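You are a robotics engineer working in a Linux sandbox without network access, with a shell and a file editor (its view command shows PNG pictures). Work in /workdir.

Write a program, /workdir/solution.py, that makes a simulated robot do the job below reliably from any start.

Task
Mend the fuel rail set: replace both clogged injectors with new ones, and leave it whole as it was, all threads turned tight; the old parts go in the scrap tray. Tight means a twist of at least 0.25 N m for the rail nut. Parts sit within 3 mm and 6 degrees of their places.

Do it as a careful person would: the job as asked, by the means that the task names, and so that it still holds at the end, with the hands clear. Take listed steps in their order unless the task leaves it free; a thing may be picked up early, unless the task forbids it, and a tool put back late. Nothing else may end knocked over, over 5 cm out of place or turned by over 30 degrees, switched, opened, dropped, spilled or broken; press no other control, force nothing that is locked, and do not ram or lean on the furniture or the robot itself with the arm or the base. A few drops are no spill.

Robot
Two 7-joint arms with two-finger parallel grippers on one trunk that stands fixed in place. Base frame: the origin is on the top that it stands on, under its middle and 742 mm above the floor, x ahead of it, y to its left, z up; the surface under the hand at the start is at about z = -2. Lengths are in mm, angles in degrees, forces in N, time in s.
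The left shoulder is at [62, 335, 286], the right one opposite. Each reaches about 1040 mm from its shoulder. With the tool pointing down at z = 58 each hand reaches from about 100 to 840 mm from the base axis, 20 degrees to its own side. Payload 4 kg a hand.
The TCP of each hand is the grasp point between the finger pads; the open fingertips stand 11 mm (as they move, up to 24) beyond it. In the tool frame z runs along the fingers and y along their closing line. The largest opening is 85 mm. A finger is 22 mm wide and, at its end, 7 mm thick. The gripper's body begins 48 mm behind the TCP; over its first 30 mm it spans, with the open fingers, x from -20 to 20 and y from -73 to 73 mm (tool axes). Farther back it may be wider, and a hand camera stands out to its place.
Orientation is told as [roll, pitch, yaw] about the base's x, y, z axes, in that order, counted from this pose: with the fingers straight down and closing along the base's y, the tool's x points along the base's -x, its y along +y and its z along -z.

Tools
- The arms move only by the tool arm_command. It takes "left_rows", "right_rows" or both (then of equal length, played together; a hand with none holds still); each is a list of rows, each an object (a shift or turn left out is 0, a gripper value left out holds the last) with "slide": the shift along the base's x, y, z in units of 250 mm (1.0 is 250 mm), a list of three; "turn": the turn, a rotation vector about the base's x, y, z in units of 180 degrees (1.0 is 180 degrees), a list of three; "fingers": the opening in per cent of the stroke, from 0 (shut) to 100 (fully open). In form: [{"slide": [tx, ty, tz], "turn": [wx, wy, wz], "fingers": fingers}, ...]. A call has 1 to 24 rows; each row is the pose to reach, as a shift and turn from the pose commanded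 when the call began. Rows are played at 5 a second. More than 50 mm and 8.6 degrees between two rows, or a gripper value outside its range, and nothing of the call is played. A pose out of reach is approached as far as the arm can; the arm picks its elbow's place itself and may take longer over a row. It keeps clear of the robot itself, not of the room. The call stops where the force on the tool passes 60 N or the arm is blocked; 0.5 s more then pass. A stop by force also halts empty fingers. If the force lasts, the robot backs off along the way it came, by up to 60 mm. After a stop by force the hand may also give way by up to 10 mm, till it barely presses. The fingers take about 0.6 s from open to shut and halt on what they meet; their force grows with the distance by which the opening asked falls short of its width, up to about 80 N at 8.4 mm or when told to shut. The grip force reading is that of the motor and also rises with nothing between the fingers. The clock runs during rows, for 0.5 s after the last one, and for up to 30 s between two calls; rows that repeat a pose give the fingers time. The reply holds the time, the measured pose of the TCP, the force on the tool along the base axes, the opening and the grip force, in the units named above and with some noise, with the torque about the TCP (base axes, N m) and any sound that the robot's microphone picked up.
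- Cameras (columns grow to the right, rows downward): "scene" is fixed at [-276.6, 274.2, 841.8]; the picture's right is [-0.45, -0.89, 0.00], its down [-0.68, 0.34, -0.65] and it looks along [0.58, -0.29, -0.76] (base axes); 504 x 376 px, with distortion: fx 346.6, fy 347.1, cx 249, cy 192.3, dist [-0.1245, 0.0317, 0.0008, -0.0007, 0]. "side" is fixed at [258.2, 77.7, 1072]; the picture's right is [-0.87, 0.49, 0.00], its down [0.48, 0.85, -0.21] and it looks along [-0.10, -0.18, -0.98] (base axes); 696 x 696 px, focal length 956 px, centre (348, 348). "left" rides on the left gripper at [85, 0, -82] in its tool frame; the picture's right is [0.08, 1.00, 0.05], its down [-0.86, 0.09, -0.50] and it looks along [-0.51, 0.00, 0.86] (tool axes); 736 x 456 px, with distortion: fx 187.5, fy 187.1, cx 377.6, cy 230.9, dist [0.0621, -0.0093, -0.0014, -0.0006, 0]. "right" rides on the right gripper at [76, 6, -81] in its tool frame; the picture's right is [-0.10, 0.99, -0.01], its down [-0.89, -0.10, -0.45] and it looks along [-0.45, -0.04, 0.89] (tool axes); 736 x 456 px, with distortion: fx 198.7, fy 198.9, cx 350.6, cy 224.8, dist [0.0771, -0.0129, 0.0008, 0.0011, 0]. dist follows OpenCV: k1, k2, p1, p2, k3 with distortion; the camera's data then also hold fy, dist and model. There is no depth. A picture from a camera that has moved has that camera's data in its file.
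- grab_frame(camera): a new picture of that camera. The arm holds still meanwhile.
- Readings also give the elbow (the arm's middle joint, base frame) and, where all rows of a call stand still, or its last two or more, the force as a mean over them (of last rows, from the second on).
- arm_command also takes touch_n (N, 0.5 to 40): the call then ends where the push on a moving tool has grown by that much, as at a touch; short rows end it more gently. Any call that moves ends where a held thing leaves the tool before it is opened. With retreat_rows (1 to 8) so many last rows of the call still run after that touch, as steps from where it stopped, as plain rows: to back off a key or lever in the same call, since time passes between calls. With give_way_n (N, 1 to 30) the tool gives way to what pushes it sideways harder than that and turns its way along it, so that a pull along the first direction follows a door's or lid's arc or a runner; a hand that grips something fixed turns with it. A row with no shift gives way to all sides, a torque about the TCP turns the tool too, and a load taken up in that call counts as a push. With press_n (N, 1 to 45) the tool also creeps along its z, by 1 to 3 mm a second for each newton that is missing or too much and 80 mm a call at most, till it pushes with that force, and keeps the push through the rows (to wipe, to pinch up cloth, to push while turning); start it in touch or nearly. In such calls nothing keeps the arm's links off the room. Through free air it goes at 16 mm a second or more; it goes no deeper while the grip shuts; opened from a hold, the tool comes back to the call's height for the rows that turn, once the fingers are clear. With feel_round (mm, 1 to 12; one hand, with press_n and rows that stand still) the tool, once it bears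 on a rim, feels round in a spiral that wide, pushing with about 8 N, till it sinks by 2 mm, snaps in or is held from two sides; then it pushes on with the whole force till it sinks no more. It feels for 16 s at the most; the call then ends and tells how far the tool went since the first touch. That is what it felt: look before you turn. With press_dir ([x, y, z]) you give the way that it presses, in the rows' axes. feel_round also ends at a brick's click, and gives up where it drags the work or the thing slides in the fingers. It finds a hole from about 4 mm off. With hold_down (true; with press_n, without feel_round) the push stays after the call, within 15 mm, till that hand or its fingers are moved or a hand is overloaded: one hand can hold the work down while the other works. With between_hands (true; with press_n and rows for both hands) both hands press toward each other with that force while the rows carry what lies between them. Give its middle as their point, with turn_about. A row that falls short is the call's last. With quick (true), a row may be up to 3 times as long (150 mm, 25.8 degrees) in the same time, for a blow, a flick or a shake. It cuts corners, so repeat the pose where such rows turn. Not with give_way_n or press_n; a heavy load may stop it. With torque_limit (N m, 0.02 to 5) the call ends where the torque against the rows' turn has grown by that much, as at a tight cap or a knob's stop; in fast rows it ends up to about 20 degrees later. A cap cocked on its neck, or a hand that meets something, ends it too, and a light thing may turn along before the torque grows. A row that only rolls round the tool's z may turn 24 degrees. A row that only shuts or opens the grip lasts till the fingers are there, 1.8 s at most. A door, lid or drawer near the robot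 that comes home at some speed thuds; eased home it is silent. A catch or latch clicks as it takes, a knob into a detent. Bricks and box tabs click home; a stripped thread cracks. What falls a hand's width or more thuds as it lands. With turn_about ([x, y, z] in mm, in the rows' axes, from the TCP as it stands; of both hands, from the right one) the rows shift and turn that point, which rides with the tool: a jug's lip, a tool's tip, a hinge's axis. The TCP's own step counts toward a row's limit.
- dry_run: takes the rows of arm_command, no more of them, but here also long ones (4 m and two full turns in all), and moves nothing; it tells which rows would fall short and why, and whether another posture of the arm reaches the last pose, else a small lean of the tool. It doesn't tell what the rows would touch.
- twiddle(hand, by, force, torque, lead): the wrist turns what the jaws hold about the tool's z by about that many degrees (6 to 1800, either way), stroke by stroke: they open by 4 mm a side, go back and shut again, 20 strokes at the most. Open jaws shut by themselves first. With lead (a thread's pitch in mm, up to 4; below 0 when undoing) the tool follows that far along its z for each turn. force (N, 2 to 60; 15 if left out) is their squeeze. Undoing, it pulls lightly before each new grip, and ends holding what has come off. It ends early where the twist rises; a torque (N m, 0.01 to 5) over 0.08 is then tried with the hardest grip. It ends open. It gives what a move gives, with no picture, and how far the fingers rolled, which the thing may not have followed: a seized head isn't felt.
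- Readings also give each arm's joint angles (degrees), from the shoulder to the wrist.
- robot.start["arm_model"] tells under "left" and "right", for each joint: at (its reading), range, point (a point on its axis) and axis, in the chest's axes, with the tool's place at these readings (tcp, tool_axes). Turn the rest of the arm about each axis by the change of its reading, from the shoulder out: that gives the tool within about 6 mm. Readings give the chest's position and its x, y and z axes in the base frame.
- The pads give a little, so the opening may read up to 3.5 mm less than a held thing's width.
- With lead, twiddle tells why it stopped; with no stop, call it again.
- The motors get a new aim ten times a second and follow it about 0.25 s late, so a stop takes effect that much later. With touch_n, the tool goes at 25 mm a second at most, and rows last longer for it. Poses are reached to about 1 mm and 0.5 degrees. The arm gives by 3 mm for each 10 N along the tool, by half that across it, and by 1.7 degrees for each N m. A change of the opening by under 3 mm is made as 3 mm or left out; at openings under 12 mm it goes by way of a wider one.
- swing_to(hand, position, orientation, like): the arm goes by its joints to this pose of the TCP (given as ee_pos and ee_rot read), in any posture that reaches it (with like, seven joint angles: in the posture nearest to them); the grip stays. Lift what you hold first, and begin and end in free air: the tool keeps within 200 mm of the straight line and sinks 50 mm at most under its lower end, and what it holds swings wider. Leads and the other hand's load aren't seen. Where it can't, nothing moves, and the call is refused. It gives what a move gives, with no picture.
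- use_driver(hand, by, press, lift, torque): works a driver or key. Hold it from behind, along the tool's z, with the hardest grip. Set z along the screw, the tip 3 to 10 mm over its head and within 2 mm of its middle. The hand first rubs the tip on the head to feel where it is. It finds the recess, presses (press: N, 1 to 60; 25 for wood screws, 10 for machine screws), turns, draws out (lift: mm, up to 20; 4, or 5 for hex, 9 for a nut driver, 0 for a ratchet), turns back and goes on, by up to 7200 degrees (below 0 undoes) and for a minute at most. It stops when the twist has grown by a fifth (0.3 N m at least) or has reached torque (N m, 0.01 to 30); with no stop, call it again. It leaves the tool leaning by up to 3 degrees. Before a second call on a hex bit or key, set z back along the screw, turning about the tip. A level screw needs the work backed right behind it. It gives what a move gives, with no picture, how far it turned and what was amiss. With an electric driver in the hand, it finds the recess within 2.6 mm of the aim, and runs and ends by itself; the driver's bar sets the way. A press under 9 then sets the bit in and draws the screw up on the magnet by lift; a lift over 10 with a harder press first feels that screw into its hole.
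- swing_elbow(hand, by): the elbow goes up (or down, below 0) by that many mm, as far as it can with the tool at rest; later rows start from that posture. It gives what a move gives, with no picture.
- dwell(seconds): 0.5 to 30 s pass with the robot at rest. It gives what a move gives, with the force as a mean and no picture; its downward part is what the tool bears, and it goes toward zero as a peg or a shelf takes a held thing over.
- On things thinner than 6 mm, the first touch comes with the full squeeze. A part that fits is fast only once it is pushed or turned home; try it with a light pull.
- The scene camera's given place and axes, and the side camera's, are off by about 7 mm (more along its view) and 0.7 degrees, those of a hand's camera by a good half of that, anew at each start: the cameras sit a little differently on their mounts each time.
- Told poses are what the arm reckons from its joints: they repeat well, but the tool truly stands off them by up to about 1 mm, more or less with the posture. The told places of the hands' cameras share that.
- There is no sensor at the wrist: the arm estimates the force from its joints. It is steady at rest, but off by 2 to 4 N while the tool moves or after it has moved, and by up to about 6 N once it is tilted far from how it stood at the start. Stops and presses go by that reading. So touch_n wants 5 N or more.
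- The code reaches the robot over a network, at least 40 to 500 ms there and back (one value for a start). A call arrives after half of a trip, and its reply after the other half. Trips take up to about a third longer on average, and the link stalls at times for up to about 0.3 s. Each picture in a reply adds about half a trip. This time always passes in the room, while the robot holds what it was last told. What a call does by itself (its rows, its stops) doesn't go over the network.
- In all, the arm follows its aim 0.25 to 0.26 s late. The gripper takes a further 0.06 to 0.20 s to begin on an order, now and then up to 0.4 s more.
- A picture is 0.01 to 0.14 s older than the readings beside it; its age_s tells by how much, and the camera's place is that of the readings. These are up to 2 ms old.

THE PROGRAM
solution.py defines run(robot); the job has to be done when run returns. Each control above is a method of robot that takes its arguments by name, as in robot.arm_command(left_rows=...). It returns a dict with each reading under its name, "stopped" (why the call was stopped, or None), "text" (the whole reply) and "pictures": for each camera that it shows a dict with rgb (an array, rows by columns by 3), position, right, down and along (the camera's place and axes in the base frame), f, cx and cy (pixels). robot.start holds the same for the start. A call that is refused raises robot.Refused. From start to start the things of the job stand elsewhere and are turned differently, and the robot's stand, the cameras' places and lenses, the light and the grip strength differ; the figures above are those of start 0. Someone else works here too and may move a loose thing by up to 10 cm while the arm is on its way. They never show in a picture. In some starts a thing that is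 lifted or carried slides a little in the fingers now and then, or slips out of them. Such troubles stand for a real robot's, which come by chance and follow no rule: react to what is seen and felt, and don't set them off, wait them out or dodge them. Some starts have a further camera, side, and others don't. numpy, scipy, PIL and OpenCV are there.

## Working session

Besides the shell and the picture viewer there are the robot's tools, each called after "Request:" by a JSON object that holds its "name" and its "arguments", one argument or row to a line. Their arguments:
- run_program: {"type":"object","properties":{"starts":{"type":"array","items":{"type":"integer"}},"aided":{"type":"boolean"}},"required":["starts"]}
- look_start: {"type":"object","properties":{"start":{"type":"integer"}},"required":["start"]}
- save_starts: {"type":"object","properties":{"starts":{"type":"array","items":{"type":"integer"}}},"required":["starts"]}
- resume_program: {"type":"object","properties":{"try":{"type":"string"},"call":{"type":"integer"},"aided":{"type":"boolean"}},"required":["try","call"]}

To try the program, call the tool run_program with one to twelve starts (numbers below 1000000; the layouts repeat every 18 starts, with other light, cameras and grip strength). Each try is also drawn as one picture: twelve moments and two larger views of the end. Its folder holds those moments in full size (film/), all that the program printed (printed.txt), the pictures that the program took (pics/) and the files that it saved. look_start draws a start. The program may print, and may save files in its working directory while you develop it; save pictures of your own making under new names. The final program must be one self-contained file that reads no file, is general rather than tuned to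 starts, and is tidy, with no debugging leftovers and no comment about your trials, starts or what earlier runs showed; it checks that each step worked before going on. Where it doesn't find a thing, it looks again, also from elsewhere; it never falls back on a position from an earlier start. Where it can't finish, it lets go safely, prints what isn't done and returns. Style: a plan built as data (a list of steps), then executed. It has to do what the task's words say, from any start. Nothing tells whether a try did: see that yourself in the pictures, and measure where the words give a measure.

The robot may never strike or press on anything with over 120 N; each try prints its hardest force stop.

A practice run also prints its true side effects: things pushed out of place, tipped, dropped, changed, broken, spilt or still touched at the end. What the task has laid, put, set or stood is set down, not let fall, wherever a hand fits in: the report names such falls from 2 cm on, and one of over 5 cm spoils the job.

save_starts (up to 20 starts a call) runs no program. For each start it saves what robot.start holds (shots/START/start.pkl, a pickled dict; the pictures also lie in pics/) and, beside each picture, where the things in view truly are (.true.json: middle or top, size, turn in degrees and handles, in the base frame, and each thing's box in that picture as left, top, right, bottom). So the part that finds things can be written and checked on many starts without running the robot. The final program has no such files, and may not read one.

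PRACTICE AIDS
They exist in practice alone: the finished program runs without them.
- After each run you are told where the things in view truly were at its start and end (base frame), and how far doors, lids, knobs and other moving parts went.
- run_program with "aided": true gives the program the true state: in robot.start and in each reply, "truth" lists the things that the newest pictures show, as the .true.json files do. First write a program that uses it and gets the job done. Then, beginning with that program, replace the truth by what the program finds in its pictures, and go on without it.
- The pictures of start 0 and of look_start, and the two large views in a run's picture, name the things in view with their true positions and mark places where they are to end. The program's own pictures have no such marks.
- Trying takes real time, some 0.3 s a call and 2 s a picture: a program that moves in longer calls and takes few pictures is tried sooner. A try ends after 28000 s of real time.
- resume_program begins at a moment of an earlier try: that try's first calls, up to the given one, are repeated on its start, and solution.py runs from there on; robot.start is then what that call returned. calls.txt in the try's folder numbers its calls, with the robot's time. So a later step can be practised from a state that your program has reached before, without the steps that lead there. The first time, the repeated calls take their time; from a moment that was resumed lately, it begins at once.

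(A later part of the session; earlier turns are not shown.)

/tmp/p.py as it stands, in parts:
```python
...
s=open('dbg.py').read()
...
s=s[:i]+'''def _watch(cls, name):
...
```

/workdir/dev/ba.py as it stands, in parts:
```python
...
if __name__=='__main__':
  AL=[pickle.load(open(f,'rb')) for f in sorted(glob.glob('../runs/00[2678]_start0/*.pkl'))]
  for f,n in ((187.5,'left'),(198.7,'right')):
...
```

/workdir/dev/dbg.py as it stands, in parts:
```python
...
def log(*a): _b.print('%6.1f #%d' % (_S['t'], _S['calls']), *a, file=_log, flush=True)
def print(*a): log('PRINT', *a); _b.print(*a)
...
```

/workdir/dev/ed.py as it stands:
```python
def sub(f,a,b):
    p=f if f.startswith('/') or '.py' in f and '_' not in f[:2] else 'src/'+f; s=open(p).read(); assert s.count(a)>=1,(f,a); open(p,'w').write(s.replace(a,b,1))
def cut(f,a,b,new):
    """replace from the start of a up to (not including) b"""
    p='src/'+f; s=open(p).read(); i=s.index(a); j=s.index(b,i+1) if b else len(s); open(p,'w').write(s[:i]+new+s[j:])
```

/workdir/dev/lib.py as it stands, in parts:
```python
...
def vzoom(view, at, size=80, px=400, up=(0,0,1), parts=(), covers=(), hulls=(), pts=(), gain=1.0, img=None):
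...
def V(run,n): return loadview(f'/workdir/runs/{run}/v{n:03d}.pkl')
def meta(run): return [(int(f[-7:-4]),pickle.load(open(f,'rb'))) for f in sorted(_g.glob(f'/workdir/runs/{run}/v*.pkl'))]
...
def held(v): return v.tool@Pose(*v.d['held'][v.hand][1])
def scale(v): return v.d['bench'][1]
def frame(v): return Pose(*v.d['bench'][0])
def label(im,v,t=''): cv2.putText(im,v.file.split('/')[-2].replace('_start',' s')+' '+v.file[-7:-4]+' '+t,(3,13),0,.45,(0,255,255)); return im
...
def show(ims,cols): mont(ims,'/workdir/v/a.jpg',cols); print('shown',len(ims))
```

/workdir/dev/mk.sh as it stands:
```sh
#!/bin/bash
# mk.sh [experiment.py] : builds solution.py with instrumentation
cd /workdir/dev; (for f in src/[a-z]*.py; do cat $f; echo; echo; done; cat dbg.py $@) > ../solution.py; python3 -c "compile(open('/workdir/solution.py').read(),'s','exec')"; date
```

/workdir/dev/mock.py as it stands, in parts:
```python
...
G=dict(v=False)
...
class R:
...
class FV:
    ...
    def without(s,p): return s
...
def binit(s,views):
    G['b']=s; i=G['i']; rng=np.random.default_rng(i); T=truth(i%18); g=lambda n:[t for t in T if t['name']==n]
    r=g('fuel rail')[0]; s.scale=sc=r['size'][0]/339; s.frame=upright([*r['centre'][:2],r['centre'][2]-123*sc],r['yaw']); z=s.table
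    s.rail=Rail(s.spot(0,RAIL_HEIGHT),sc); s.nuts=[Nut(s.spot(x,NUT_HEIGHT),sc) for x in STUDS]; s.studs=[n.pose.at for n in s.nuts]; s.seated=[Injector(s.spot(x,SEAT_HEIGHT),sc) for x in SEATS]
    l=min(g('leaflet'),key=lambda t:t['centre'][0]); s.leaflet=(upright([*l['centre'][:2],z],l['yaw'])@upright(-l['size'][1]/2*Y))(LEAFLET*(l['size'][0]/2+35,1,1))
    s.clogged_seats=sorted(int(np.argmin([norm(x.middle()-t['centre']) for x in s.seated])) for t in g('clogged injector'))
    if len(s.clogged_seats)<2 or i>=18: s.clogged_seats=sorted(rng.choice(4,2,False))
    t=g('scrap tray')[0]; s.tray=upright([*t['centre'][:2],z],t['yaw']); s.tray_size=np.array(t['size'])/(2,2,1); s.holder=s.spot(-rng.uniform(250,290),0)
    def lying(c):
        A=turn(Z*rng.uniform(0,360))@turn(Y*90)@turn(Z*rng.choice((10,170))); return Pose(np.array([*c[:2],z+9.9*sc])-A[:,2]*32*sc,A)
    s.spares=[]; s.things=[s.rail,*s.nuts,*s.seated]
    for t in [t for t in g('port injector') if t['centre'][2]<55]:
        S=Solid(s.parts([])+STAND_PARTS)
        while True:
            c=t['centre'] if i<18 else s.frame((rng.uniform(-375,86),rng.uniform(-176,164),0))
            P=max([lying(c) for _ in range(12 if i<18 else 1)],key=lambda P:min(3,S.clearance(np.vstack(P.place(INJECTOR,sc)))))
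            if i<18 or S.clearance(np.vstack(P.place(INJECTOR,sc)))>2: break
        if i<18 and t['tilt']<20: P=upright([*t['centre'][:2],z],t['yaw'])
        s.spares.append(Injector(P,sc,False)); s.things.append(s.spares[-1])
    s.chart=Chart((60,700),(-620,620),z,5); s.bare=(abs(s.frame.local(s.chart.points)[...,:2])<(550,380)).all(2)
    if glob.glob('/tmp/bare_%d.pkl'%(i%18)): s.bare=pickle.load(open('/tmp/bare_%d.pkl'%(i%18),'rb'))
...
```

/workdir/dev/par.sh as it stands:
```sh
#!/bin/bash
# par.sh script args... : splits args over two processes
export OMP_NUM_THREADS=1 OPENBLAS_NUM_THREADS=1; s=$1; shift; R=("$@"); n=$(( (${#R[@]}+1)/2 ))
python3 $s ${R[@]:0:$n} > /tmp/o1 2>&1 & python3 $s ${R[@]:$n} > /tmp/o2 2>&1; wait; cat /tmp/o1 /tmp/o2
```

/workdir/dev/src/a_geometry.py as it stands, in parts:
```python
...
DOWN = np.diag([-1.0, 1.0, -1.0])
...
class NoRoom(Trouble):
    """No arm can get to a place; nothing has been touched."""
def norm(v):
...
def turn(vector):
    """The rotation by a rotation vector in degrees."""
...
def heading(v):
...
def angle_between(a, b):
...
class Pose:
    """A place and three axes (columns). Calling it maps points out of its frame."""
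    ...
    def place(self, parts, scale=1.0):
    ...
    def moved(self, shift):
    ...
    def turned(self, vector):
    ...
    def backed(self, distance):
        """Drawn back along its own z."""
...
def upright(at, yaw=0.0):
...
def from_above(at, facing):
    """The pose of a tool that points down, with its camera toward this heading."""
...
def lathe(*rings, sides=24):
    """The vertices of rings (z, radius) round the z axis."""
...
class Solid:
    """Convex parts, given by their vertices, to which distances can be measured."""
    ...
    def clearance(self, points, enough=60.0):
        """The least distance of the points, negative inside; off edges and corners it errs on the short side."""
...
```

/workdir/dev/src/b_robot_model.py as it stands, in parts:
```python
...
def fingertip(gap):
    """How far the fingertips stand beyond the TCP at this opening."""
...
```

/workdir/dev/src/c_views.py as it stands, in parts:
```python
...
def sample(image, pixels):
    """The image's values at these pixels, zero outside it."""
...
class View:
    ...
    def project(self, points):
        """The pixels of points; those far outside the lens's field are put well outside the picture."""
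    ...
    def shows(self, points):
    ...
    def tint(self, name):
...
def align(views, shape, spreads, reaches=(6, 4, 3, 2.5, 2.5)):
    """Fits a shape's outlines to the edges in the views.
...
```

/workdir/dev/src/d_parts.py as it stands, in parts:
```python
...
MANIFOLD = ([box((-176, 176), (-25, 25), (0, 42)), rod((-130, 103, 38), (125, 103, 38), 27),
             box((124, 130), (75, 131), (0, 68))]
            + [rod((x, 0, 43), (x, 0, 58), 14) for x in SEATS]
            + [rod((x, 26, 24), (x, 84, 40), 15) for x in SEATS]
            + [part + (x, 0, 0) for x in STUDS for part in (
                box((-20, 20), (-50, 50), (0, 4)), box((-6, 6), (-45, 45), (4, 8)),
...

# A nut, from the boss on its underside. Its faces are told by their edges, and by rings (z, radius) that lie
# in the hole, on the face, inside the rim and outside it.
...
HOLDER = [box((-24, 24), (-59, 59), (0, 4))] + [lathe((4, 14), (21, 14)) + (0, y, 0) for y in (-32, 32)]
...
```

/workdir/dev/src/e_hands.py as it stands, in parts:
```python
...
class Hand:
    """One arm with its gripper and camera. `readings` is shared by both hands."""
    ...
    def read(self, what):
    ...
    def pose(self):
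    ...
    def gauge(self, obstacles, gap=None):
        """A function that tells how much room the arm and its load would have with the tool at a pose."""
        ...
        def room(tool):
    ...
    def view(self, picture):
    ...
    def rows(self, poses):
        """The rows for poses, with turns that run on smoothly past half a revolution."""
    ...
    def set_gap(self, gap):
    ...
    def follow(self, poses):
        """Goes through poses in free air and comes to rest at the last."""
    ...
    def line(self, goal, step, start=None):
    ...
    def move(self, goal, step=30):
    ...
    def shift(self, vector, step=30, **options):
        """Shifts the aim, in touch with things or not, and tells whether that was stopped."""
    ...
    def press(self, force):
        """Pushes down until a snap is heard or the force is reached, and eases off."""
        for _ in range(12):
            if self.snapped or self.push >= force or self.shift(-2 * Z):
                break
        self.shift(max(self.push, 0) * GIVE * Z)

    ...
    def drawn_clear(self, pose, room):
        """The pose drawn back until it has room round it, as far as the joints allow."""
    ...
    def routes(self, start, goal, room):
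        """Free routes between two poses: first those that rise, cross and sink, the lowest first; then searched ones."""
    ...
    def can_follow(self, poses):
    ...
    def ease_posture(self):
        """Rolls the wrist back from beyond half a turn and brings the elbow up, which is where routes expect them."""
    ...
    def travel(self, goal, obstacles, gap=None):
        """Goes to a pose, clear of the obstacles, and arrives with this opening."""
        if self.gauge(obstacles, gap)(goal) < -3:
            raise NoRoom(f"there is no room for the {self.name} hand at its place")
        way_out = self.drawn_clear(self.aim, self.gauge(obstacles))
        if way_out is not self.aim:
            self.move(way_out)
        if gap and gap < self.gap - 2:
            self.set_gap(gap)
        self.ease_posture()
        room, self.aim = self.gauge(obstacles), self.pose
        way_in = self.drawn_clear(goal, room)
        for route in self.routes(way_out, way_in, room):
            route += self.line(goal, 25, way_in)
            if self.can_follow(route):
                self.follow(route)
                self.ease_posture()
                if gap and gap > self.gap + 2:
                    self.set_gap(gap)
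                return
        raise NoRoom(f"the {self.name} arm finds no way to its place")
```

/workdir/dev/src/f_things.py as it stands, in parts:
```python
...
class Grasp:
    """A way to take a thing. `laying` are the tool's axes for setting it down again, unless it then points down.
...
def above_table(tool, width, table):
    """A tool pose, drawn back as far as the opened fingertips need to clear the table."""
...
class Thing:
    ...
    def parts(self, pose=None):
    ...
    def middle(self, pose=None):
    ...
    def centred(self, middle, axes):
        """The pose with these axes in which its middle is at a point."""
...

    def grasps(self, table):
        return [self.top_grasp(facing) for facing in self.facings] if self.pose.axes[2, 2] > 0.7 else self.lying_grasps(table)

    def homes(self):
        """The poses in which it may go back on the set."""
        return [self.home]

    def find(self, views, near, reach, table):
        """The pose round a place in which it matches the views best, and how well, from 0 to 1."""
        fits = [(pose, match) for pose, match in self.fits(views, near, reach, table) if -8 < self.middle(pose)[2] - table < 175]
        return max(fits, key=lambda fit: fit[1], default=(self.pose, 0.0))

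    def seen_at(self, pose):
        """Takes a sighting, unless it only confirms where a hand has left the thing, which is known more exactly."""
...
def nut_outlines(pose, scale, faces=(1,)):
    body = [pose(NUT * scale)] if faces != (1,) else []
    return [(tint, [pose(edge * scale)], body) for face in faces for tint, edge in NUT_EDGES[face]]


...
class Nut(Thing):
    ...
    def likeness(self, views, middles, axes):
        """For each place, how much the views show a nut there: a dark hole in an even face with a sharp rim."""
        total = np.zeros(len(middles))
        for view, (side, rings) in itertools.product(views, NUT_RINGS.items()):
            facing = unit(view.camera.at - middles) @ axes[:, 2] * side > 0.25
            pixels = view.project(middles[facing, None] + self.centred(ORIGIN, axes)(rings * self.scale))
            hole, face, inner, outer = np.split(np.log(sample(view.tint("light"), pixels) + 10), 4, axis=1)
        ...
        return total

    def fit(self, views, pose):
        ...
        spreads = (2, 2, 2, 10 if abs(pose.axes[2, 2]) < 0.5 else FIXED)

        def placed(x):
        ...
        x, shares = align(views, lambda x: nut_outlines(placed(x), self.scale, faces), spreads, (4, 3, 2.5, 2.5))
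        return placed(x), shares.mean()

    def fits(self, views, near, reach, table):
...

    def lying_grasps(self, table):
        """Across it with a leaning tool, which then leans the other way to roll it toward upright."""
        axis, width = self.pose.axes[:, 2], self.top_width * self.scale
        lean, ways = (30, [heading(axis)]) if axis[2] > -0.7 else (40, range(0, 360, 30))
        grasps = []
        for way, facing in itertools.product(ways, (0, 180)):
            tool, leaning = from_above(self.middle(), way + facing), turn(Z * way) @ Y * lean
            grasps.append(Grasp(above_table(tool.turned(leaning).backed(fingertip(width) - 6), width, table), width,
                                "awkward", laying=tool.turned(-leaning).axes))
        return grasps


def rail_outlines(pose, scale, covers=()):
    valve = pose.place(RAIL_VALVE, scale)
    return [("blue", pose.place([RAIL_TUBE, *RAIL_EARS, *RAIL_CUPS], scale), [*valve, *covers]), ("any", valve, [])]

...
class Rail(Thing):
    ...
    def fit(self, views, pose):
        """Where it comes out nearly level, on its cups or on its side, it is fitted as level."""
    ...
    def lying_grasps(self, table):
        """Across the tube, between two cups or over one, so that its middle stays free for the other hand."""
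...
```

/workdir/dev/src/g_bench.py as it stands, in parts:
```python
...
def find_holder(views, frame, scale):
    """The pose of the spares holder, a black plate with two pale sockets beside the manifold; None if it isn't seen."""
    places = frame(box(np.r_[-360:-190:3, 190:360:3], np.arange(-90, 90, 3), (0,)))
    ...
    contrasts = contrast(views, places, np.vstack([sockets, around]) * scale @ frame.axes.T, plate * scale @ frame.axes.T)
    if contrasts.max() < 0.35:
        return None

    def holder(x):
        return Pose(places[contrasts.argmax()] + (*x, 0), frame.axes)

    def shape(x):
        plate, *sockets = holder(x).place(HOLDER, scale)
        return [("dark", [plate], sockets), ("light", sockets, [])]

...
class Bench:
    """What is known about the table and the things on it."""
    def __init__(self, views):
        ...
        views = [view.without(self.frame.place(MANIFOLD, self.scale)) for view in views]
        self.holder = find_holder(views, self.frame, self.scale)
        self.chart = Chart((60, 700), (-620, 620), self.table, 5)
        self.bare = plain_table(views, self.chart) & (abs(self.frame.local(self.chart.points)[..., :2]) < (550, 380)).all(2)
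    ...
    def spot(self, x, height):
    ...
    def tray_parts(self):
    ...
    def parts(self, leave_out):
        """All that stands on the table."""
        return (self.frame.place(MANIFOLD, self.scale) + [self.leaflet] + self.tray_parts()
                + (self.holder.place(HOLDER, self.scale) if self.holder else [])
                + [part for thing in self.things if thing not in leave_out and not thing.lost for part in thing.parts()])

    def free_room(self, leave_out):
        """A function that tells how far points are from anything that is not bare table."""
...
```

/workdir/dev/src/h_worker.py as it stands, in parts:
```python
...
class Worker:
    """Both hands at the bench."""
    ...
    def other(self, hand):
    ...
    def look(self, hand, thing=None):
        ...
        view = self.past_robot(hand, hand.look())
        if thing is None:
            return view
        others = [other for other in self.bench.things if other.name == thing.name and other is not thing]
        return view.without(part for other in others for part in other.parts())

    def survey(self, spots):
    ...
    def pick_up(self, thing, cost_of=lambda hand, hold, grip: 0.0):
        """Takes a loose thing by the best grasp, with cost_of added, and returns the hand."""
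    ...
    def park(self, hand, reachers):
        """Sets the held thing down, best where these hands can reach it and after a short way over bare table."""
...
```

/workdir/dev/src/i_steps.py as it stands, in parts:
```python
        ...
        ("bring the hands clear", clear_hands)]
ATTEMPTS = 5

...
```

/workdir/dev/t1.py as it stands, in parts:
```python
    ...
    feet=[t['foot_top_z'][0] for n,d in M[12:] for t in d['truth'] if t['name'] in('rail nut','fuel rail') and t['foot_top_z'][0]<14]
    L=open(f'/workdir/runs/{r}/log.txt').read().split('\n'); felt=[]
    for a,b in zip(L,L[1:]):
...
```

View /workdir/v/a.jpg

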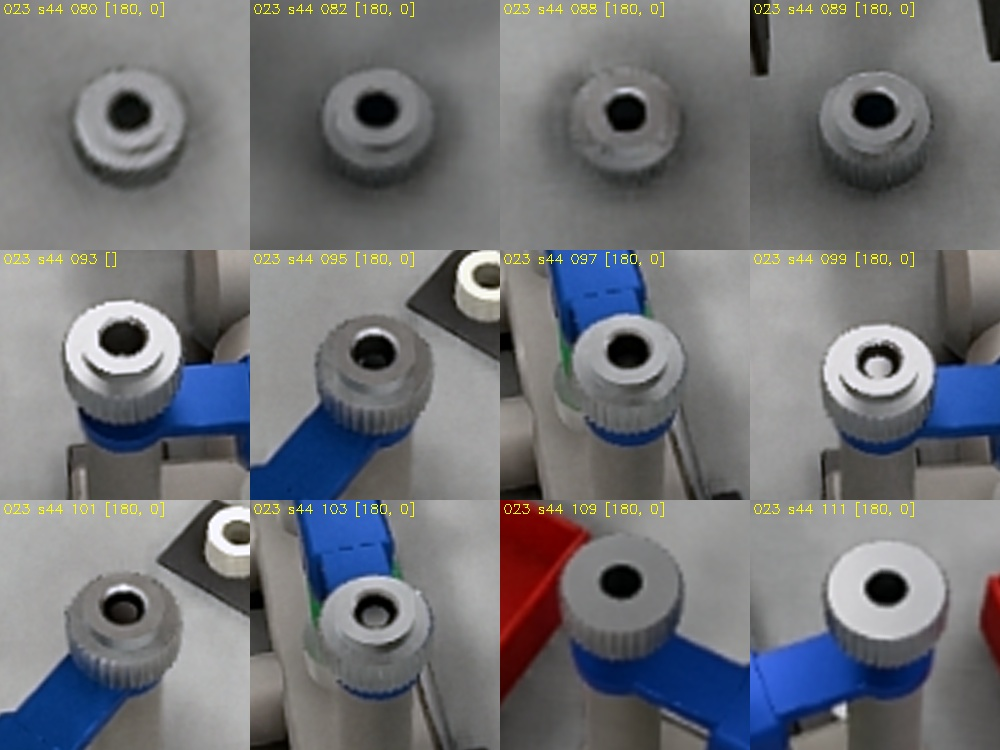

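```bash
cd /workdir/dev; sed -n '/^def find_edges/,/^def align/p' src/c_views.py; sed -n '/^def contrast/,/^def [a-z_]*(/p' src/c_views.py; cat > t15.py <<'E'
from lib import *
import sys
def boss(views,P,s):
    o=[]
    for v in views:
        L=np.log(v.tint('light')+10); a=np.arange(32)
        prof=np.array([sample(L,v.project(P(lathe((z,r),sides=32)*s))) for z,r in ((0,6.5),(0,7.5),(0,8.7),(1.7,8.7),(3.5,9.2),(3.5,10.3))])
        o.append(np.ptp(prof,axis=0).mean())
    return np.array(o)
for r in sys.argv[1:]:
    M=meta(r)
    for (n,d),(m,e) in zip(M,M[1:]):
        if 'screw' in (d['tag'] or '') and d['who'].endswith('look_at') and e['who'].endswith('look_at'):
            vs=[V(r,n),V(r,m)]; s=scale(vs[0])
            for t in e['truth']:
                c=np.array(t.get('centre',(0,0,99)))
                if 'nut' in t['name'] and c[2]<30 and max(norm(v.camera.at-c) for v in vs)<270 and all(v.shows(c[None]).all() for v in vs) and any(u.get('centre')==t['centre'] for u in d['truth']):
                    nut=Nut(None,s); o=[]
                    for A,f in ((np.eye(3),(1,)),(DOWN,(-1,))):
                        P=nut.fit(vs,nut.centred(c,A))[0]
                        x,sh=align(vs,lambda x:nut_outlines(P.moved(x),s,f),(2,2,2),(2.5,)); o+=[sh,(nut.middle(P)-c).round(1)]
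                    print(r,n,t['tilt'],*o,boss(vs,P,s))
E
./par.sh t15.py $(ls ../runs | grep "^02[13]") | sed 's/  */ /g' | sort -k3,3n -s | cut -c1-120
```

```text
def find_edges(view, tint, pixels, normals, reach):
    """Where the tint falls most steeply along each normal, within reach pixels, and by how much."""
    steps = np.arange(-reach, reach + 0.01, 0.25)
    fall = falls(view, tint, pixels[:, None] + normals[:, None] * steps[:, None], normals[:, None])
    peak = (fall * (1 - 0.3 * (steps / reach) ** 2)).argmax(1)
    strength = fall[np.arange(len(peak)), peak]
    weight = np.clip(fall - 0.6 * strength[:, None], 1e-9, None) * (abs(steps - steps[peak][:, None]) < 1.6)
    return pixels + normals * ((weight * steps).sum(1) / weight.sum(1))[:, None], strength


def align(views, shape, spreads, reaches=(6, 4, 3, 2.5, 2.5)):
def contrast(views, places, pale, dark):
    """For each place, how much lighter (as a logarithm) the views show it at the pale offsets than at the dark ones."""
    total, count = 0.0, 0.5
    for view in views:
        light, means, weight = np.log(view.tint("light") + 10) * view.clear, [], 1.0
        for offsets in (pale, dark):
            pixels = view.project(places[:, None] + offsets)
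            seen = sample(view.clear, pixels).mean(1)
            means.append(sample(light, pixels).mean(1) / np.maximum(seen, 1e-3))
            weight = weight * seen
        total, count = total + weight * (means[0] - means[1]), count + weight
    return total / count


def rectangle(points):
021_start36 64 0 [1. 1.] [-0.5 -0.4 -0.3] [0.94 0.29 0.18] [-0.6 -0.6 3.4] [0.1 0.12]
021_start36 75 0 [0.77 1. ] [ 0.6 0. -0.2] [0.77 0.07 0.56] [ 0.3 -0.2 2.3] [0.03 0.04]
021_start37 59 0 [0.79 1. ] [ 1.1 -0. -0.3] [0.78 0.12 0.23] [ 0.7 -0.3 2.2] [0.04 0.04]
021_start37 70 0 [0.79 1. ] [0.7 0.1 0. ] [0.68 0.18 0.27] [ 0.6 -0.4 3. ] [0.05 0.07]
021_start38 54 0 [1. 1.] [-0.3 -0.6 1. ] [0.93 0.36 0.12] [-0.5 -1.4 3.3] [0.1 0.25]
021_start39 57 0 [0.8 0.84] [0.5 0.8 0.5] [0.61 0.24 0.18] [-0.5 -0.3 2.5] [0.14 0.21]
021_start39 58 0 [0.76 1. ] [ 0.9 1.4 -2.2] [0.85 0.01 0.61] [ 0.7 1.9 -0.5] [0.05 0.03]
021_start39 59 0 [0.93 1. ] [ 0.4 -0. -0. ] [0.94 0.22 0.3 ] [ 0.7 -0.4 3.2] [0.03 0.08]
021_start39 70 0 [0.91 1. ] [-0.9 0.7 -1.2] [0.89 0.24 0.24] [-1. 0.7 2.7] [0.03 0.05]
021_start40 54 0 [0.79 0.75] [ 0.6 0.1 -1.7] [0.78 0. 0.78] [0.3 0.4 0.1] [0.07 0.08]
021_start40 74 0 [0.89 1. ] [ 0.6 -0.4 -0.8] [0.93 0.14 0.26] [ 0.8 -0.5 2.5] [0.04 0.07]
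021_start45 92 0 [0.97 1. ] [-0.1 -0. -1.1] [0.83 0.14 0.16] [-0.2 -0.2 2.7] [0.06 0.09]
021_start45 106 0 [1. 1.] [-0.7 0.3 -0.1] [0.98 0.14 0.23] [-0.8 0.2 3.4] [0.04 0.09]
021_start49 58 0 [0.85 0.9 ] [-1.2 -0.2 1.7] [0.81 0.25 0.27] [-1.5 -0.3 5.2] [0.05 0.1 ]
021_start49 69 0 [0.86 0.79] [-0.3 -0.1 1.1] [0.87 0.12 0.44] [-0.2 -0.2 4.4] [0.03 0.1 ]
021_start50 54 0 [0.86 1. ] [-0.6 -0.5 -0.1] [0.69 0.07 0.24] [-0.2 -0.7 3.2] [0.03 0.05]
021_start50 65 0 [0.9 1. ] [-1.5 0.8 0.6] [0.73 0.27 0.11] [-1.1 0.6 5.1] [0.07 0.08]
021_start53 54 0 [1. 1.] [-0.5 0. -1.4] [0.93 0.27 0.26] [-0.4 -0.2 2.2] [0.11 0.07]
021_start53 65 0 [0.82 1. ] [-0.3 -0.4 -0.6] [0.84 0.12 0.47] [-0.3 -0.8 2.2] [0.04 0.08]
023_start37 55 0 [0.63 1. ] [ 0.7 -0.3 -0.2] [0.55 0. 0.98] [ 0.8 -0.3 0.9] [0.05 0.05]
023_start37 55 0 [0.85 1. ] [ 0.9 -0.3 -0.9] [0.65 0.37 0.09] [-2.3 0.1 -0.5] [0.41 0.29]
023_start37 69 0 [0.93 1. ] [ 1.4 -0.7 -0.4] [0.79 0.26 0.18] [ 1.4 -0.7 3.8] [0.09 0.14]
023_start38 54 0 [0.93 1. ] [0.1 0.1 1. ] [0.84 0.23 0.23] [-0.2 -0.6 3.5] [0.06 0.31]
023_start38 68 0 [1. 1.] [ 0.4 0.2 -0.4] [0.81 0.17 0.14] [ 0.4 -0. 3.3] [0.09 0.06]
023_start40 57 0 [1. 1.] [ 0.1 -0. -0. ] [0.94 0.14 0.24] [ 0.2 -0.1 3.1] [0.2 0.02]
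023_start40 57 0 [1. 1.] [-0.7 -0.8 -0.6] [0.68 0.15 0.33] [-0.6 -1.1 2.7] [0.19 0.02]
023_start40 58 0 [0.99 1. ] [-0.1 -0.2 -1. ] [1. 0. 0.46] [-0.4 -0.5 1. ] [0.02 0.04]
023_start40 58 0 [1. 1.] [-0.7 -0.7 -0.8] [0.86 0.02 0.31] [-0.8 -0.5 1.5] [0.01 0.03]
023_start40 59 0 [0.95 1. ] [-0.1 -0.6 -0.8] [0.94 0.08 0.29] [-0.1 -0.7 2.4] [0.04 0.05]
023_start40 59 0 [1. 1.] [-0.7 -0.9 -0.3] [0.85 0.26 0.14] [-0.8 -0.3 2.3] [0.08 0.26]
023_start40 73 0 [0.87 1. ] [ 0.2 -1. -0.9] [1. 0.15 0.23] [ 0.1 -0.8 1.8] [0.04 0.17]
023_start41 54 0 [0.78 1. ] [ 0.3 -0. -1.1] [0.73 0.11 0.16] [ 0.2 -0.2 2.2] [0.05 0.06]
023_start41 68 0 [0.88 1. ] [-0.2 0.3 -0.6] [0.84 0.2 0.2 ] [-0.1 0.1 2.9] [0.09 0.07]
023_start42 59 0 [0.9 1. ] [0.4 0.1 0.5] [0.83 0.21 0.28] [ 0.6 -0.3 3.9] [0.1 0.03]
023_start42 73 0 [0.92 1. ] [ 0.2 -0.4 -0. ] [0.92 0.15 0.37] [ 0.5 -0.6 3.3] [0.04 0.09]
023_start43 57 0 [0.73 1. ] [ 0.7 1. -0.9] [0.74 0.11 0.22] [0.7 0.7 2.1] [0.04 0.04]
023_start43 71 0 [0.9 1. ] [-0.2 0.5 0.2] [0.93 0.12 0.29] [-0. 0.5 3.7] [0.03 0.07]
023_start44 63 0 [0.84 1. ] [ 0.5 -0.3 0.4] [0.86 0.11 0.25] [ 0.4 -0.5 3.5] [0.05 0.02]
023_start44 81 0 [0.99 1. ] [-0.4 -0.4 0.2] [0.85 0. 0.41] [-0.4 -0.5 3.1] [0.03 0.02]
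023_start44 82 0 [1. 1.] [-0.7 -0.2 -0.8] [0.97 0.06 0.39] [-1.3 -0.4 1.1] [0.01 0.05]
023_start44 83 0 [0.93 1. ] [ 0.2 -0.1 0.8] [0.94 0.23 0.22] [-0.3 0. 3.3] [0.05 0.16]
023_start44 84 0 [0.88 1. ] [ 0.5 -0.6 1.4] [0.87 0.24 0.18] [-0.3 0.5 2.8] [0.14 0.1 ]
023_start44 85 0 [0.8 1. ] [ 0.2 -0.3 0.7] [0.86 0.27 0.19] [0.1 0.1 3.7] [0.1 0.18]
023_start44 86 0 [0.71 1. ] [ 0.3 -0.2 0.7] [0.72 0.15 0.18] [0.6 0.5 2.8] [0.14 0.07]
023_start44 87 0 [0.63 1. ] [ 0.4 -0.1 0.5] [0.71 0.07 0.24] [0.5 0.5 2.7] [0.06 0.07]
023_start44 104 0 [0.72 1. ] [ 0.3 -0.3 0.6] [0.76 0.06 0.27] [ 0.1 -0.5 3.7] [0.07 0.02]
023_start46 54 0 [0.93 1. ] [ 1.1 -0.4 0.8] [0.8 0.2 0.23] [ 0.9 -0.6 3.9] [0.07 0.03]
023_start46 68 0 [0.85 0.84] [-0.5 -0.5 -0.5] [0.84 0.18 0.62] [-1.1 -0.6 1.8] [0.04 0.06]
023_start47 59 0 [0.81 1. ] [ 0.6 -0.4 0.7] [0.8 0.15 0.25] [ 0.4 -0.7 4.1] [0.07 0.03]
023_start47 73 0 [0.71 1. ] [-0. 0.1 -0. ] [0.75 0.27 0.16] [0.4 0. 5.3] [0.21 0.09]
023_start48 59 0 [0.95 0.94] [-0.2 -0.5 0.8] [0.74 0.21 0.15] [-0. -0.6 4.6] [0.17 0.04]
023_start48 73 0 [0.88 1. ] [-0.5 -1. -0.3] [0.94 0.14 0.23] [-0.4 -1.1 3.1] [0.04 0.05]
023_start51 54 0 [0.85 1. ] [ 0.5 -0.8 -0.6] [0.8 0.04 0.25] [ 0.4 -1.4 2.4] [0.06 0.02]
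023_start51 68 0 [0.69 1. ] [ 0.2 0.5 -0.7] [0.71 0.17 0.21] [ 0.1 -0. 2.4] [0.03 0.16]
023_start52 54 0 [0.82 0.98] [-0. -0.5 -0. ] [0.83 0.23 0.16] [-0.1 -0.5 4.3] [0.05 0.1 ]
023_start52 68 0 [0.98 1. ] [0.4 0.3 0.7] [0.87 0.29 0.19] [0.5 0.2 4.9] [0.07 0.08]
023_start44 81 180 [0.95 0.33] [-0.4 -0.6 -3.3] [0.83 0.64 0.94] [-0.2 -0.6 0.1] [0.25 0.2 ]
023_start44 82 180 [0.83 0.53] [-0.5 -0.3 -3.6] [0.84 0.55 1. ] [-0.4 -0.6 -0.6] [0.19 0.15]
023_start44 83 180 [0.67 0.46] [-0.4 -0.6 -4. ] [0.75 0.57 1. ] [-0. -0.4 -0.3] [0.15 0.21]
023_start44 84 180 [0.6 0.38] [ 0.2 -0.6 -2.7] [0.58 0.59 0.95] [-0.2 -0.2 -1.1] [0.21 0.2 ]
023_start44 85 180 [0.77 0.45] [-0.1 -0.5 -3.4] [0.7 0.58 0.8 ] [ 0.1 -0.2 -0.4] [0.2 0.18]
023_start44 86 180 [0.89 0.35] [-0.2 -0.6 -2.8] [0.79 0.53 0.9 ] [ 0.2 -0.2 -0.3] [0.18 0.21]
023_start44 87 180 [0.88 0.67] [ 0.1 -0.5 -2.8] [0.85 0.45 0.97] [ 0.2 -0.3 -0.1] [0.21 0.1 ]
```

```bash
cd /workdir/dev; python3 - <<'E'
from ed import *
f='e_hands.py'
cut(f,'        if self.gauge(obstacles, gap)(goal) < -3:',None,'''        room, present_room = self.gauge(obstacles, gap), self.gauge(obstacles)
        if room(goal) < -3:
            raise NoRoom(f"there is no room for the {self.name} hand at its place")
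        way_out = self.drawn_clear(self.aim, lambda pose: min(room(pose), present_room(pose)))
        if way_out is not self.aim:
            self.move(way_out)
        if gap and abs(gap - self.gap) > 2:
            self.set_gap(gap)
        self.ease_posture()
        way_in, self.aim = self.drawn_clear(goal, room), self.pose
        for route in self.routes(self.aim, way_in, room):
            route += self.line(goal, 25, way_in)
            if self.can_follow(route):
                self.follow(route)
                self.ease_posture()
                return
        raise NoRoom(f"the {self.name} arm finds no way to its place")
''')
sub(f,'''        for _ in range(12):
            if self.snapped or self.push >= force or self.shift(-2 * Z):
''','''        for _ in range(18):
            if self.snapped or self.push >= force or self.shift(-np.clip((force - self.push) / 10, 0.7, 2) * Z):
''')
sub('i_steps.py','ATTEMPTS = 5','ATTEMPTS = 8')
E
grep -B2 "slipped out" ../runs/02[13]*/log.txt | grep -v "PRINT\|^--" | sed 's/  */ /g; s/ F .*q \[[^]]*\]//; s/..\/runs\///; s/\/log.txt//' | cut -c1-200 | grep -i "left the tool\|thud"; python3 - <<'E'
from lib import *
r='023_start44'
ims=[]
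for n,d in meta(r):
    if 540<d['call']<583:
        v=V(r,n); ims.append(label(vzoom(v,(280,180,5),140,250),v))
show(ims[:8],4)
E
```

```text
021_start47- 222.9 #106 L follow<travel<travel [495.1 300.7 41. ] [ -0.1 0.1 -93.2] g 0.0 stopped in row 4 (left hand): the held thing left the tool; the commanded pose is now the measured one
021_start47- 520.7 #277 R follow<move<scrap_injector [179.5 -43.7 72.1] [ 0. -52.1 -89.2] g 0.0 stopped in row 3 (right hand): the held thing left the tool; the commanded pose is now the measured one
021_start47- 607.2 #320 R follow<travel<travel [129.8 117.5 202.3] [ -8.5 -23.6 -149.5] g 0.0 heard: thud stopped in row 10 (right hand): the held thing left the tool; the commanded pose is now the me
021_start47- 707.9 #376 R follow<travel<travel [173.9 69.3 327.5] [-49.2 55.3 -89.7] g 0.0 heard: thud stopped in row 17 (right hand): the held thing left the tool; the commanded pose is now the measu
021_start47- 976.7 #538 R follow<travel<travel [ 438.3 -402.9 256.3] [ 0.7 0.2 -153.5] g 0.0 heard: thud stopped in row 9 (right hand): the held thing left the tool; the commanded pose is now the meas
023_start44- 916.1 #535 L follow<travel<travel [385.2 114.5 160.7] [ -0.2 0.2 160.2] g 0.0 heard: thud stopped in row 7 (left hand): the held thing left the tool; the commanded pose is now the measure
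023_start47- 638.7 #316 R follow<move<travel [377.7 158.9 107.5] [ -9.8 -24.1 -32.5] g 0.0 stopped in row 3 (right hand): the held thing left the tool; the commanded pose is now the measured one
shown 8
```

View /workdir/v/a.jpg

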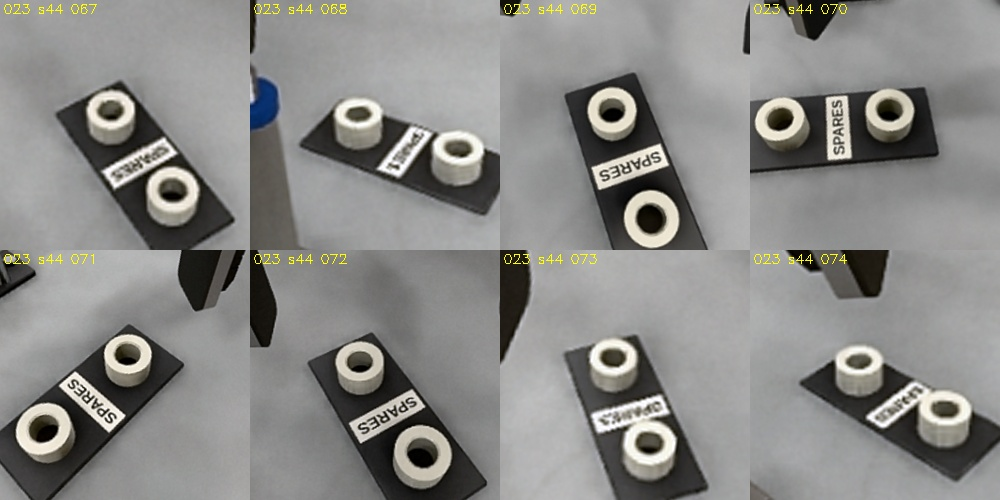

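```bash
cd /workdir/dev; python3 - <<'E'
from ed import *
f='h_worker.py'
sub(f,'''        if thing is None:
            return view
        others = [other for other in self.bench.things if other.name == thing.name and other is not thing]
        return view.without(part for other in others for part in other.parts())
''','''        return view.without(self.bench.lookalikes(thing)) if thing else view
''')
f='g_bench.py'
sub(f,'''        self.holder = find_holder(views, self.frame, self.scale)
''','''        self.holder = find_holder(views, self.frame, self.scale)
''')
sub(f,'''    """The pose of the spares holder, a black plate with two pale sockets beside the manifold; None if it isn't seen."""''','''    """The parts of the spares holder, a black plate with two pale sockets beside the manifold, if it is seen."""''')
sub(f,'''    if contrasts.max() < 0.35:
        return None

    def holder(x):
        return Pose(places[contrasts.argmax()] + (*x, 0), frame.axes)

    def shape(x):
        plate, *sockets = holder(x).place(HOLDER, scale)
''','''    if contrasts.max() < 0.35:
        return []

    def holder(x):
        return Pose(places[contrasts.argmax()] + (*x, 0), frame.axes).place(HOLDER, scale)

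    def shape(x):
        plate, *sockets = holder(x)
''')
sub(f,'''        return (self.frame.place(MANIFOLD, self.scale) + [self.leaflet] + self.tray_parts()
                + (self.holder.place(HOLDER, self.scale) if self.holder else [])
''','''        return (self.frame.place(MANIFOLD, self.scale) + [self.leaflet] + self.tray_parts() + self.holder
''')
sub(f,'''    def free_room(''','''    def lookalikes(self, thing):
        """The parts that could be taken for a thing."""
        others = [other for other in self.things if other.name == thing.name and other is not thing]
        return [part for other in others for part in other.parts()] + self.holder[1:] * (thing in self.nuts)

    def free_room(''')
f='f_things.py'
sub(f,'for face in faces for tint, edge in NUT_EDGES[face]]','for face in faces for tint, edge, _ in NUT_EDGES[face]]')
sub(f,'''        return placed(x), shares.mean()
''','''        return placed(x), np.mean(shares / [showing for face in faces for *_, showing in NUT_EDGES[face]])
''')
cut(f,'''        """Across it with a leaning tool''','\n\ndef rail_outlines','''        """Across it with a leaning tool, which then leans the other way to roll it toward upright.

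        Where there is no room to lean, it is only taken elsewhere.
        """
        axis, width = self.pose.axes[:, 2], self.top_width * self.scale
        lean, ways = (30, [heading(axis)]) if axis[2] > -0.7 else (40, range(0, 360, 30))
        grasps = []
        for way, facing, (angle, cost) in itertools.product(ways, (0, 180), ((lean, 0), (0, 8))):
            tool, leaning = from_above(self.middle(), way + facing), turn(Z * way) @ Y * angle
            grasps.append(Grasp(above_table(tool.turned(leaning).backed(fingertip(width) - 6), width, table), width,
                                "awkward", cost, tool.turned(-leaning).axes))
        return grasps
''')
f='d_parts.py'
cut(f,'# A nut, from the boss','NUT_RINGS','''# A nut, from the boss on its underside. Its faces are told by their edges (tint, points, the share that shows),
# and by rings that lie in the hole, on the face, inside the rim and outside it.
NUT = lathe((0, 8.7), (3.5, 12.5), (15, 12.5))
NUT_EDGES = {1: [("any", lathe((15, 11.8)), 1), ("dark", lathe((15, 4.1)), 1)],
             -1: [("any", lathe((3.5, 12)), 1), ("any", lathe((0, 8.7)), 0.55), ("dark", lathe((0, 4.1)), 1)]}
''')
sub('mock.py','s.holder=s.spot(-rng.uniform(250,290),0)','s.holder=s.spot(-rng.uniform(250,290),0).place(HOLDER,sc)')
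E
grep -n "holder" src/*.py t8.py | cut -c1-150; cat > t16.py <<'E'
import sys; sys.argv=['x']
src=open('mock.py').read().split("if __name__")[0]; exec(src)
G.update(i=8,log=[],r=R(8),v=False); w=Worker(G['r']); w.bench=Bench([]); b=w.bench; nut=b.nuts[0]; nut.mounted=False
rng=np.random.default_rng(0)
for k in range(24):
    c=np.array([191,26,b.table+7]) if k==0 else np.array([rng.uniform(120,550),rng.uniform(-500,500),b.table+7])
    A=DOWN if k%2==0 else turn(Z*rng.uniform(0,360))@turn(Y*90); c[2]+=4.6*(k%2)
    if Solid(b.parts([nut])).clearance(c[None])<15: continue
    nut.pose=nut.centred(c,A); w.tried.clear(); o=[c.round(),'inv' if k%2==0 else 'edge']
    try:
        h=w.pick_up(nut); o+=[h.name,'lean %.0f'%angle_between(h.aim.axes[:,2],-Z),'tip %.1f'%(fingertip(23)-nut.middle(h.grip)[2]),G['log'][-1]]; w.park(h,w.hands); o+=[G['log'][-1],nut.middle().round(),'tilt %.0f'%angle_between(nut.pose.axes[:,2],Z)]
    except Trouble as e:
        o+=[e]
        for h in w.hands: h.held=None
    print(*o)
E
python3 t16.py
```

```text
src/d_parts.py:39:# The spares holder, from the table under its middle.
src/g_bench.py:45:def find_holder(views, frame, scale):
src/g_bench.py:46:    """The parts of the spares holder, a black plate with two pale sockets beside the manifold, if it is seen."""
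src/g_bench.py:55:    def holder(x):
src/g_bench.py:59:        plate, *sockets = holder(x)
src/g_bench.py:62:    return holder(align(views, shape, (3, 3), (3, 2.5, 2))[0])
src/g_bench.py:165:        self.holder = find_holder(views, self.frame, self.scale)
src/g_bench.py:207:        return (self.frame.place(MANIFOLD, self.scale) + [self.leaflet] + self.tray_parts() + self.holder
src/g_bench.py:213:        return [part for other in others for part in other.parts()] + self.holder[1:] * (thing in self.nuts)
src/h_worker.py:48:    def holder_of(self, thing):
src/h_worker.py:207:            hand = self.holder_of(thing) or self.pick_up(thing, cost_of)
src/i_steps.py:168:    hand = worker.holder_of(injector) or worker.pick_up(injector, lambda hand, *_: hand.reach_to(bench.tray.at) / 200)
t8.py:21:    print(out,'holder',b.holder is not None,flush=True)
[191.  26.   2.] inv right lean 0 tip 5.5 choose r c7.1 r34 awkward park r c0.2 r45  [170.  50.   6.] tilt 180
[127. 313.   2.] inv there is no pose with room enough
[354. 435.   2.] inv right lean 40 tip -2.1 choose r c-1.0 r53 awkward park r c1.3 r37  [145.  75.  11.] tilt 100
[ 471. -497.    6.] edge right lean 30 tip 5.3 choose r c-1.0 r55 awkward park r c4.3 r38  [445. 175.   9.] tilt 30
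[134. 230.   2.] inv right lean 40 tip -2.1 choose r c-0.6 r29 awkward park r c0.7 r30  [170. -25.  11.] tilt 100
[196. 363.   6.] edge right lean 0 tip 6.0 choose r c7.0 r6 awkward park r c0.7 r45  [170. 100.  10.] tilt 90
[249. -77.   2.] inv left lean 40 tip -2.1 choose l c-0.1 r16 awkward park l c1.0 r38  [120. -50.  11.] tilt 100
[ 132. -376.    6.] edge there is no pose with room enough
[398. 115.   2.] inv right lean 40 tip -2.1 choose r c-0.7 r15 awkward park r c1.5 r30  [170. -25.  11.] tilt 100
[285. 497.   6.] edge left lean 30 tip 5.3 choose l c-1.0 r55 awkward park l c2.2 r46  [445. 200.   9.] tilt 30
[415. 150.   2.] inv right lean 40 tip -2.1 choose r c-0.8 r14 awkward park r c0.7 r23  [470. 175.  11.] tilt 100
[430.  25.   2.] inv there is no pose with room enough
[253. -14.   6.] edge there is no pose with room enough
[ 265. -108.    2.] inv left lean 40 tip -2.1 choose l c-0.0 r11 awkward park l c0.7 r44  [170.  25.  11.] tilt 100
[156. 333.   2.] inv right lean 40 tip -2.1 choose r c-1.0 r7 awkward park r c1.0 r30  [170. -25.  11.] tilt 100
[ 145. -164.    2.] inv left lean 40 tip -2.1 choose l c-0.3 r9 awkward park l c1.0 r38  [120. -50.  11.] tilt 100
[185. -50.   6.] edge left lean 30 tip 5.3 choose l c-1.0 r23 awkward park l c1.2 r40  [145. -75.   9.] tilt 30
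```

```bash
cd /workdir/dev; python3 - <<'E'
from ed import *
f='f_things.py'
cut(f,'''    def lying_grasps(self, table):
        """Across it with a leaning tool''','\n\ndef rail_outlines','''    def grasps(self, table):
        """One that is not upright is rolled toward upright as it is set down; from a cramped place it is only taken out."""
        axis, width = self.pose.axes[:, 2], self.top_width * self.scale
        face = round(axis[2] * 0.7)
        grasps, roll = (super().grasps(table), 0) if face > 0 else ([], 76 if face else 58)
        for way, facing, lean in itertools.product(range(0, 360, 30) if face else [heading(axis)], (0, 180), (-25, 0, 25)):
            ahead, across = turn(Z * way).T[:2]
            tool = from_above(self.middle() - ahead * lean / 6, way + facing).turned(across * lean)
            tool = above_table(tool.backed(fingertip(width) - 6), width, table)
            rolled = roll if roll - lean < 60 else 0
            grasps.append(Grasp(tool, width, "awkward", (rolled - lean) / 30 if rolled else 8, tool.turned(across * -rolled).axes))
        return grasps
''')
E
sed -i 's/w.park(h,w.hands)/w.park(h,[h])/' t16.py; python3 t16.py
cat > e22.py <<'E'
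# practice: drop the load on purpose now and then
_rng = np.random.default_rng(1); _D = dict(n={}, seeded=False)
_cmd = Hand.command
def _dropping(self, rows, **k):
    if not _D['seeded']: globals()['_rng'] = np.random.default_rng(int(abs(self.pose.at).sum() * 10)); _D['seeded'] = True
    if self.held and _s._getframe(2).f_code.co_name == 'travel' and len(rows) > 6 and _rng.random() < _P[self.held.name] and _D['n'].get(_S['tag'], 0) < 1:
        _D['n'][_S['tag']] = 1; n = int(_rng.integers(1, len(rows) - 1)); rows = [dict(r) for r in rows[:n + 1]]
        rows[n - 1]['fingers'] = (self.gap + 8) / .85; rows += [dict(rows[-1], fingers=0.0)] + [dict(rows[-1])] * 2
        log('DROP', self.held.name); rows = rows[:24]
    return _cmd(self, rows, **k)
Hand.command = _dropping
_P = dict(nut=.6, injector=.25, rail=.2)
E
./mk.sh e22.py
```

```text
[191.  26.   2.] inv left lean 25 tip 2.7 choose l c0.7 r37 awkward park l c2.1 r55  [595. 200.  12.] tilt 104
[127. 313.   2.] inv right lean 25 tip 2.7 choose r c0.7 r1 awkward park r c1.6 r35  [120. 200.  12.] tilt 104
[354. 435.   2.] inv left lean 25 tip 2.7 choose l c0.7 r55 awkward park l c1.5 r55  [595. 375.  12.] tilt 104
[ 471. -497.    6.] edge right lean 25 tip 7.8 choose r c0.1 r52 awkward park r c0.7 r55  [ 595. -550.    9.] tilt 32
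[134. 230.   2.] inv right lean 25 tip 2.7 choose r c0.7 r17 awkward park r c1.5 r35  [120. 200.  12.] tilt 104
[196. 363.   6.] edge right lean 0 tip 6.0 choose r c0.9 r6 awkward there is no pose with room enough
[249. -77.   2.] inv left lean 25 tip 2.7 choose l c0.7 r20 awkward park l c2.8 r55  [545. 200.  12.] tilt 104
[ 132. -376.    6.] edge there is no pose with room enough
[398. 115.   2.] inv left lean 25 tip 2.7 choose l c0.7 r13 awkward park l c1.4 r55  [595. 200.  12.] tilt 104
[285. 497.   6.] edge left lean 25 tip 7.8 choose l c0.1 r55 awkward park l c1.9 r55  [595. 350.   9.] tilt 32
[415. 150.   2.] inv left lean 25 tip 2.7 choose l c0.7 r11 awkward park l c1.4 r55  [595. 200.  12.] tilt 104
[430.  25.   2.] inv left lean 25 tip 2.7 choose l c1.3 r1 awkward there is no pose with room enough
[253. -14.   6.] edge right lean 25 tip 7.8 choose r c7.0 r1 awkward park r c0.4 r47  [170.  75.  10.] tilt 90
[ 265. -108.    2.] inv left lean 25 tip 2.7 choose l c0.7 r3 awkward park l c3.2 r55  [595. 325.  12.] tilt 104
[156. 333.   2.] inv right lean 25 tip 2.7 choose r c0.7 r30 awkward park r c1.7 r35  [120. 200.  12.] tilt 104
[ 145. -164.    2.] inv left lean 25 tip 2.7 choose l c0.7 r16 awkward park l c3.0 r55  [595. 250.  12.] tilt 104
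[185. -50.   6.] edge left lean 25 tip 7.8 choose l c0.1 r27 awkward park l c1.2 r45  [ 145. -200.    9.] tilt 32
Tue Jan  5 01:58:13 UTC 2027
```

```bash
cd /workdir/dev; python3 - <<'E'
from ed import *
f='f_things.py'
cut(f,'''        grasps, roll = (super()''','\n\ndef rail_outlines','''        grasps, roll = (super().grasps(table), 0) if face > 0 else ([], 76 if face else 60)
        ways = range(0, 360, 30) if face else [heading(axis)]
        for way, (facing, most_lean), lean in itertools.product(ways, ((0, 52), (180, 28)), (-25, 0, 24, 32)):
            ahead, across = turn(Z * way).T[:2]
            tool = from_above(self.middle() - ahead * lean / 6, way + facing).turned(across * lean)
            tool = above_table(tool.backed(fingertip(width) - 6), width, table)
            rolled = min(roll, lean + most_lean) if lean + most_lean > roll - 10 else 0
            grasps.append(Grasp(tool, width, "awkward", (rolled - lean) / 30 if rolled else 8, tool.turned(across * -rolled).axes))
        return grasps
''')
E
python3 t16.py; ./mk.sh e22.py
```

```text
[191.  26.   2.] inv left lean 32 tip 2.4 choose l c0.5 r35 awkward park l c2.1 r55  [570. 200.  12.] tilt 104
[127. 313.   2.] inv right lean 32 tip 2.4 choose r c0.5 r3 awkward park r c0.9 r33  [195. 275.  12.] tilt 104
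[354. 435.   2.] inv left lean 32 tip 2.4 choose l c0.5 r55 awkward park l c1.4 r55  [595. 375.  12.] tilt 104
[ 471. -497.    6.] edge right lean 32 tip 7.9 choose r c-0.1 r52 awkward park r c0.6 r55  [ 570. -525.    9.] tilt 30
[134. 230.   2.] inv right lean 32 tip 2.4 choose r c0.5 r17 awkward park r c0.9 r33  [195. 275.  12.] tilt 104
[196. 363.   6.] edge right lean 0 tip 6.0 choose r c7.0 r6 awkward park r c0.4 r41  [170. 200.  10.] tilt 90
[249. -77.   2.] inv left lean 32 tip 2.4 choose l c0.5 r16 awkward park l c2.7 r55  [595. 250.  12.] tilt 104
[ 132. -376.    6.] edge there is no pose with room enough
[398. 115.   2.] inv left lean 32 tip 2.4 choose l c0.5 r13 awkward park l c1.3 r55  [595. 200.  12.] tilt 104
[285. 497.   6.] edge left lean 32 tip 7.9 choose l c-0.1 r55 awkward park l c1.6 r55  [595. 300.   9.] tilt 30
[415. 150.   2.] inv left lean 32 tip 2.4 choose l c0.5 r11 awkward park l c1.3 r55  [595. 200.  12.] tilt 104
[430.  25.   2.] inv left lean 24 tip 2.7 choose l c7.5 r3 awkward park l c1.1 r43  [445. 175.   6.] tilt 180
[253. -14.   6.] edge right lean 25 tip 7.8 choose r c7.0 r1 awkward park r c0.4 r47  [170.  75.  10.] tilt 90
[ 265. -108.    2.] inv left lean 32 tip 2.4 choose l c0.5 r4 awkward park l c3.1 r55  [595. 325.  12.] tilt 104
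[156. 333.   2.] inv right lean 32 tip 2.4 choose r c0.5 r13 awkward park r c0.6 r33  [195. 300.  12.] tilt 104
[ 145. -164.    2.] inv right lean 32 tip 2.4 choose r c0.5 r30 awkward park r c1.8 r37  [170. 250.  12.] tilt 104
[185. -50.   6.] edge left lean 32 tip 7.9 choose l c-0.1 r23 awkward park l c0.8 r41  [ 145. -175.    9.] tilt 30
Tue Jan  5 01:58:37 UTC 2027
```

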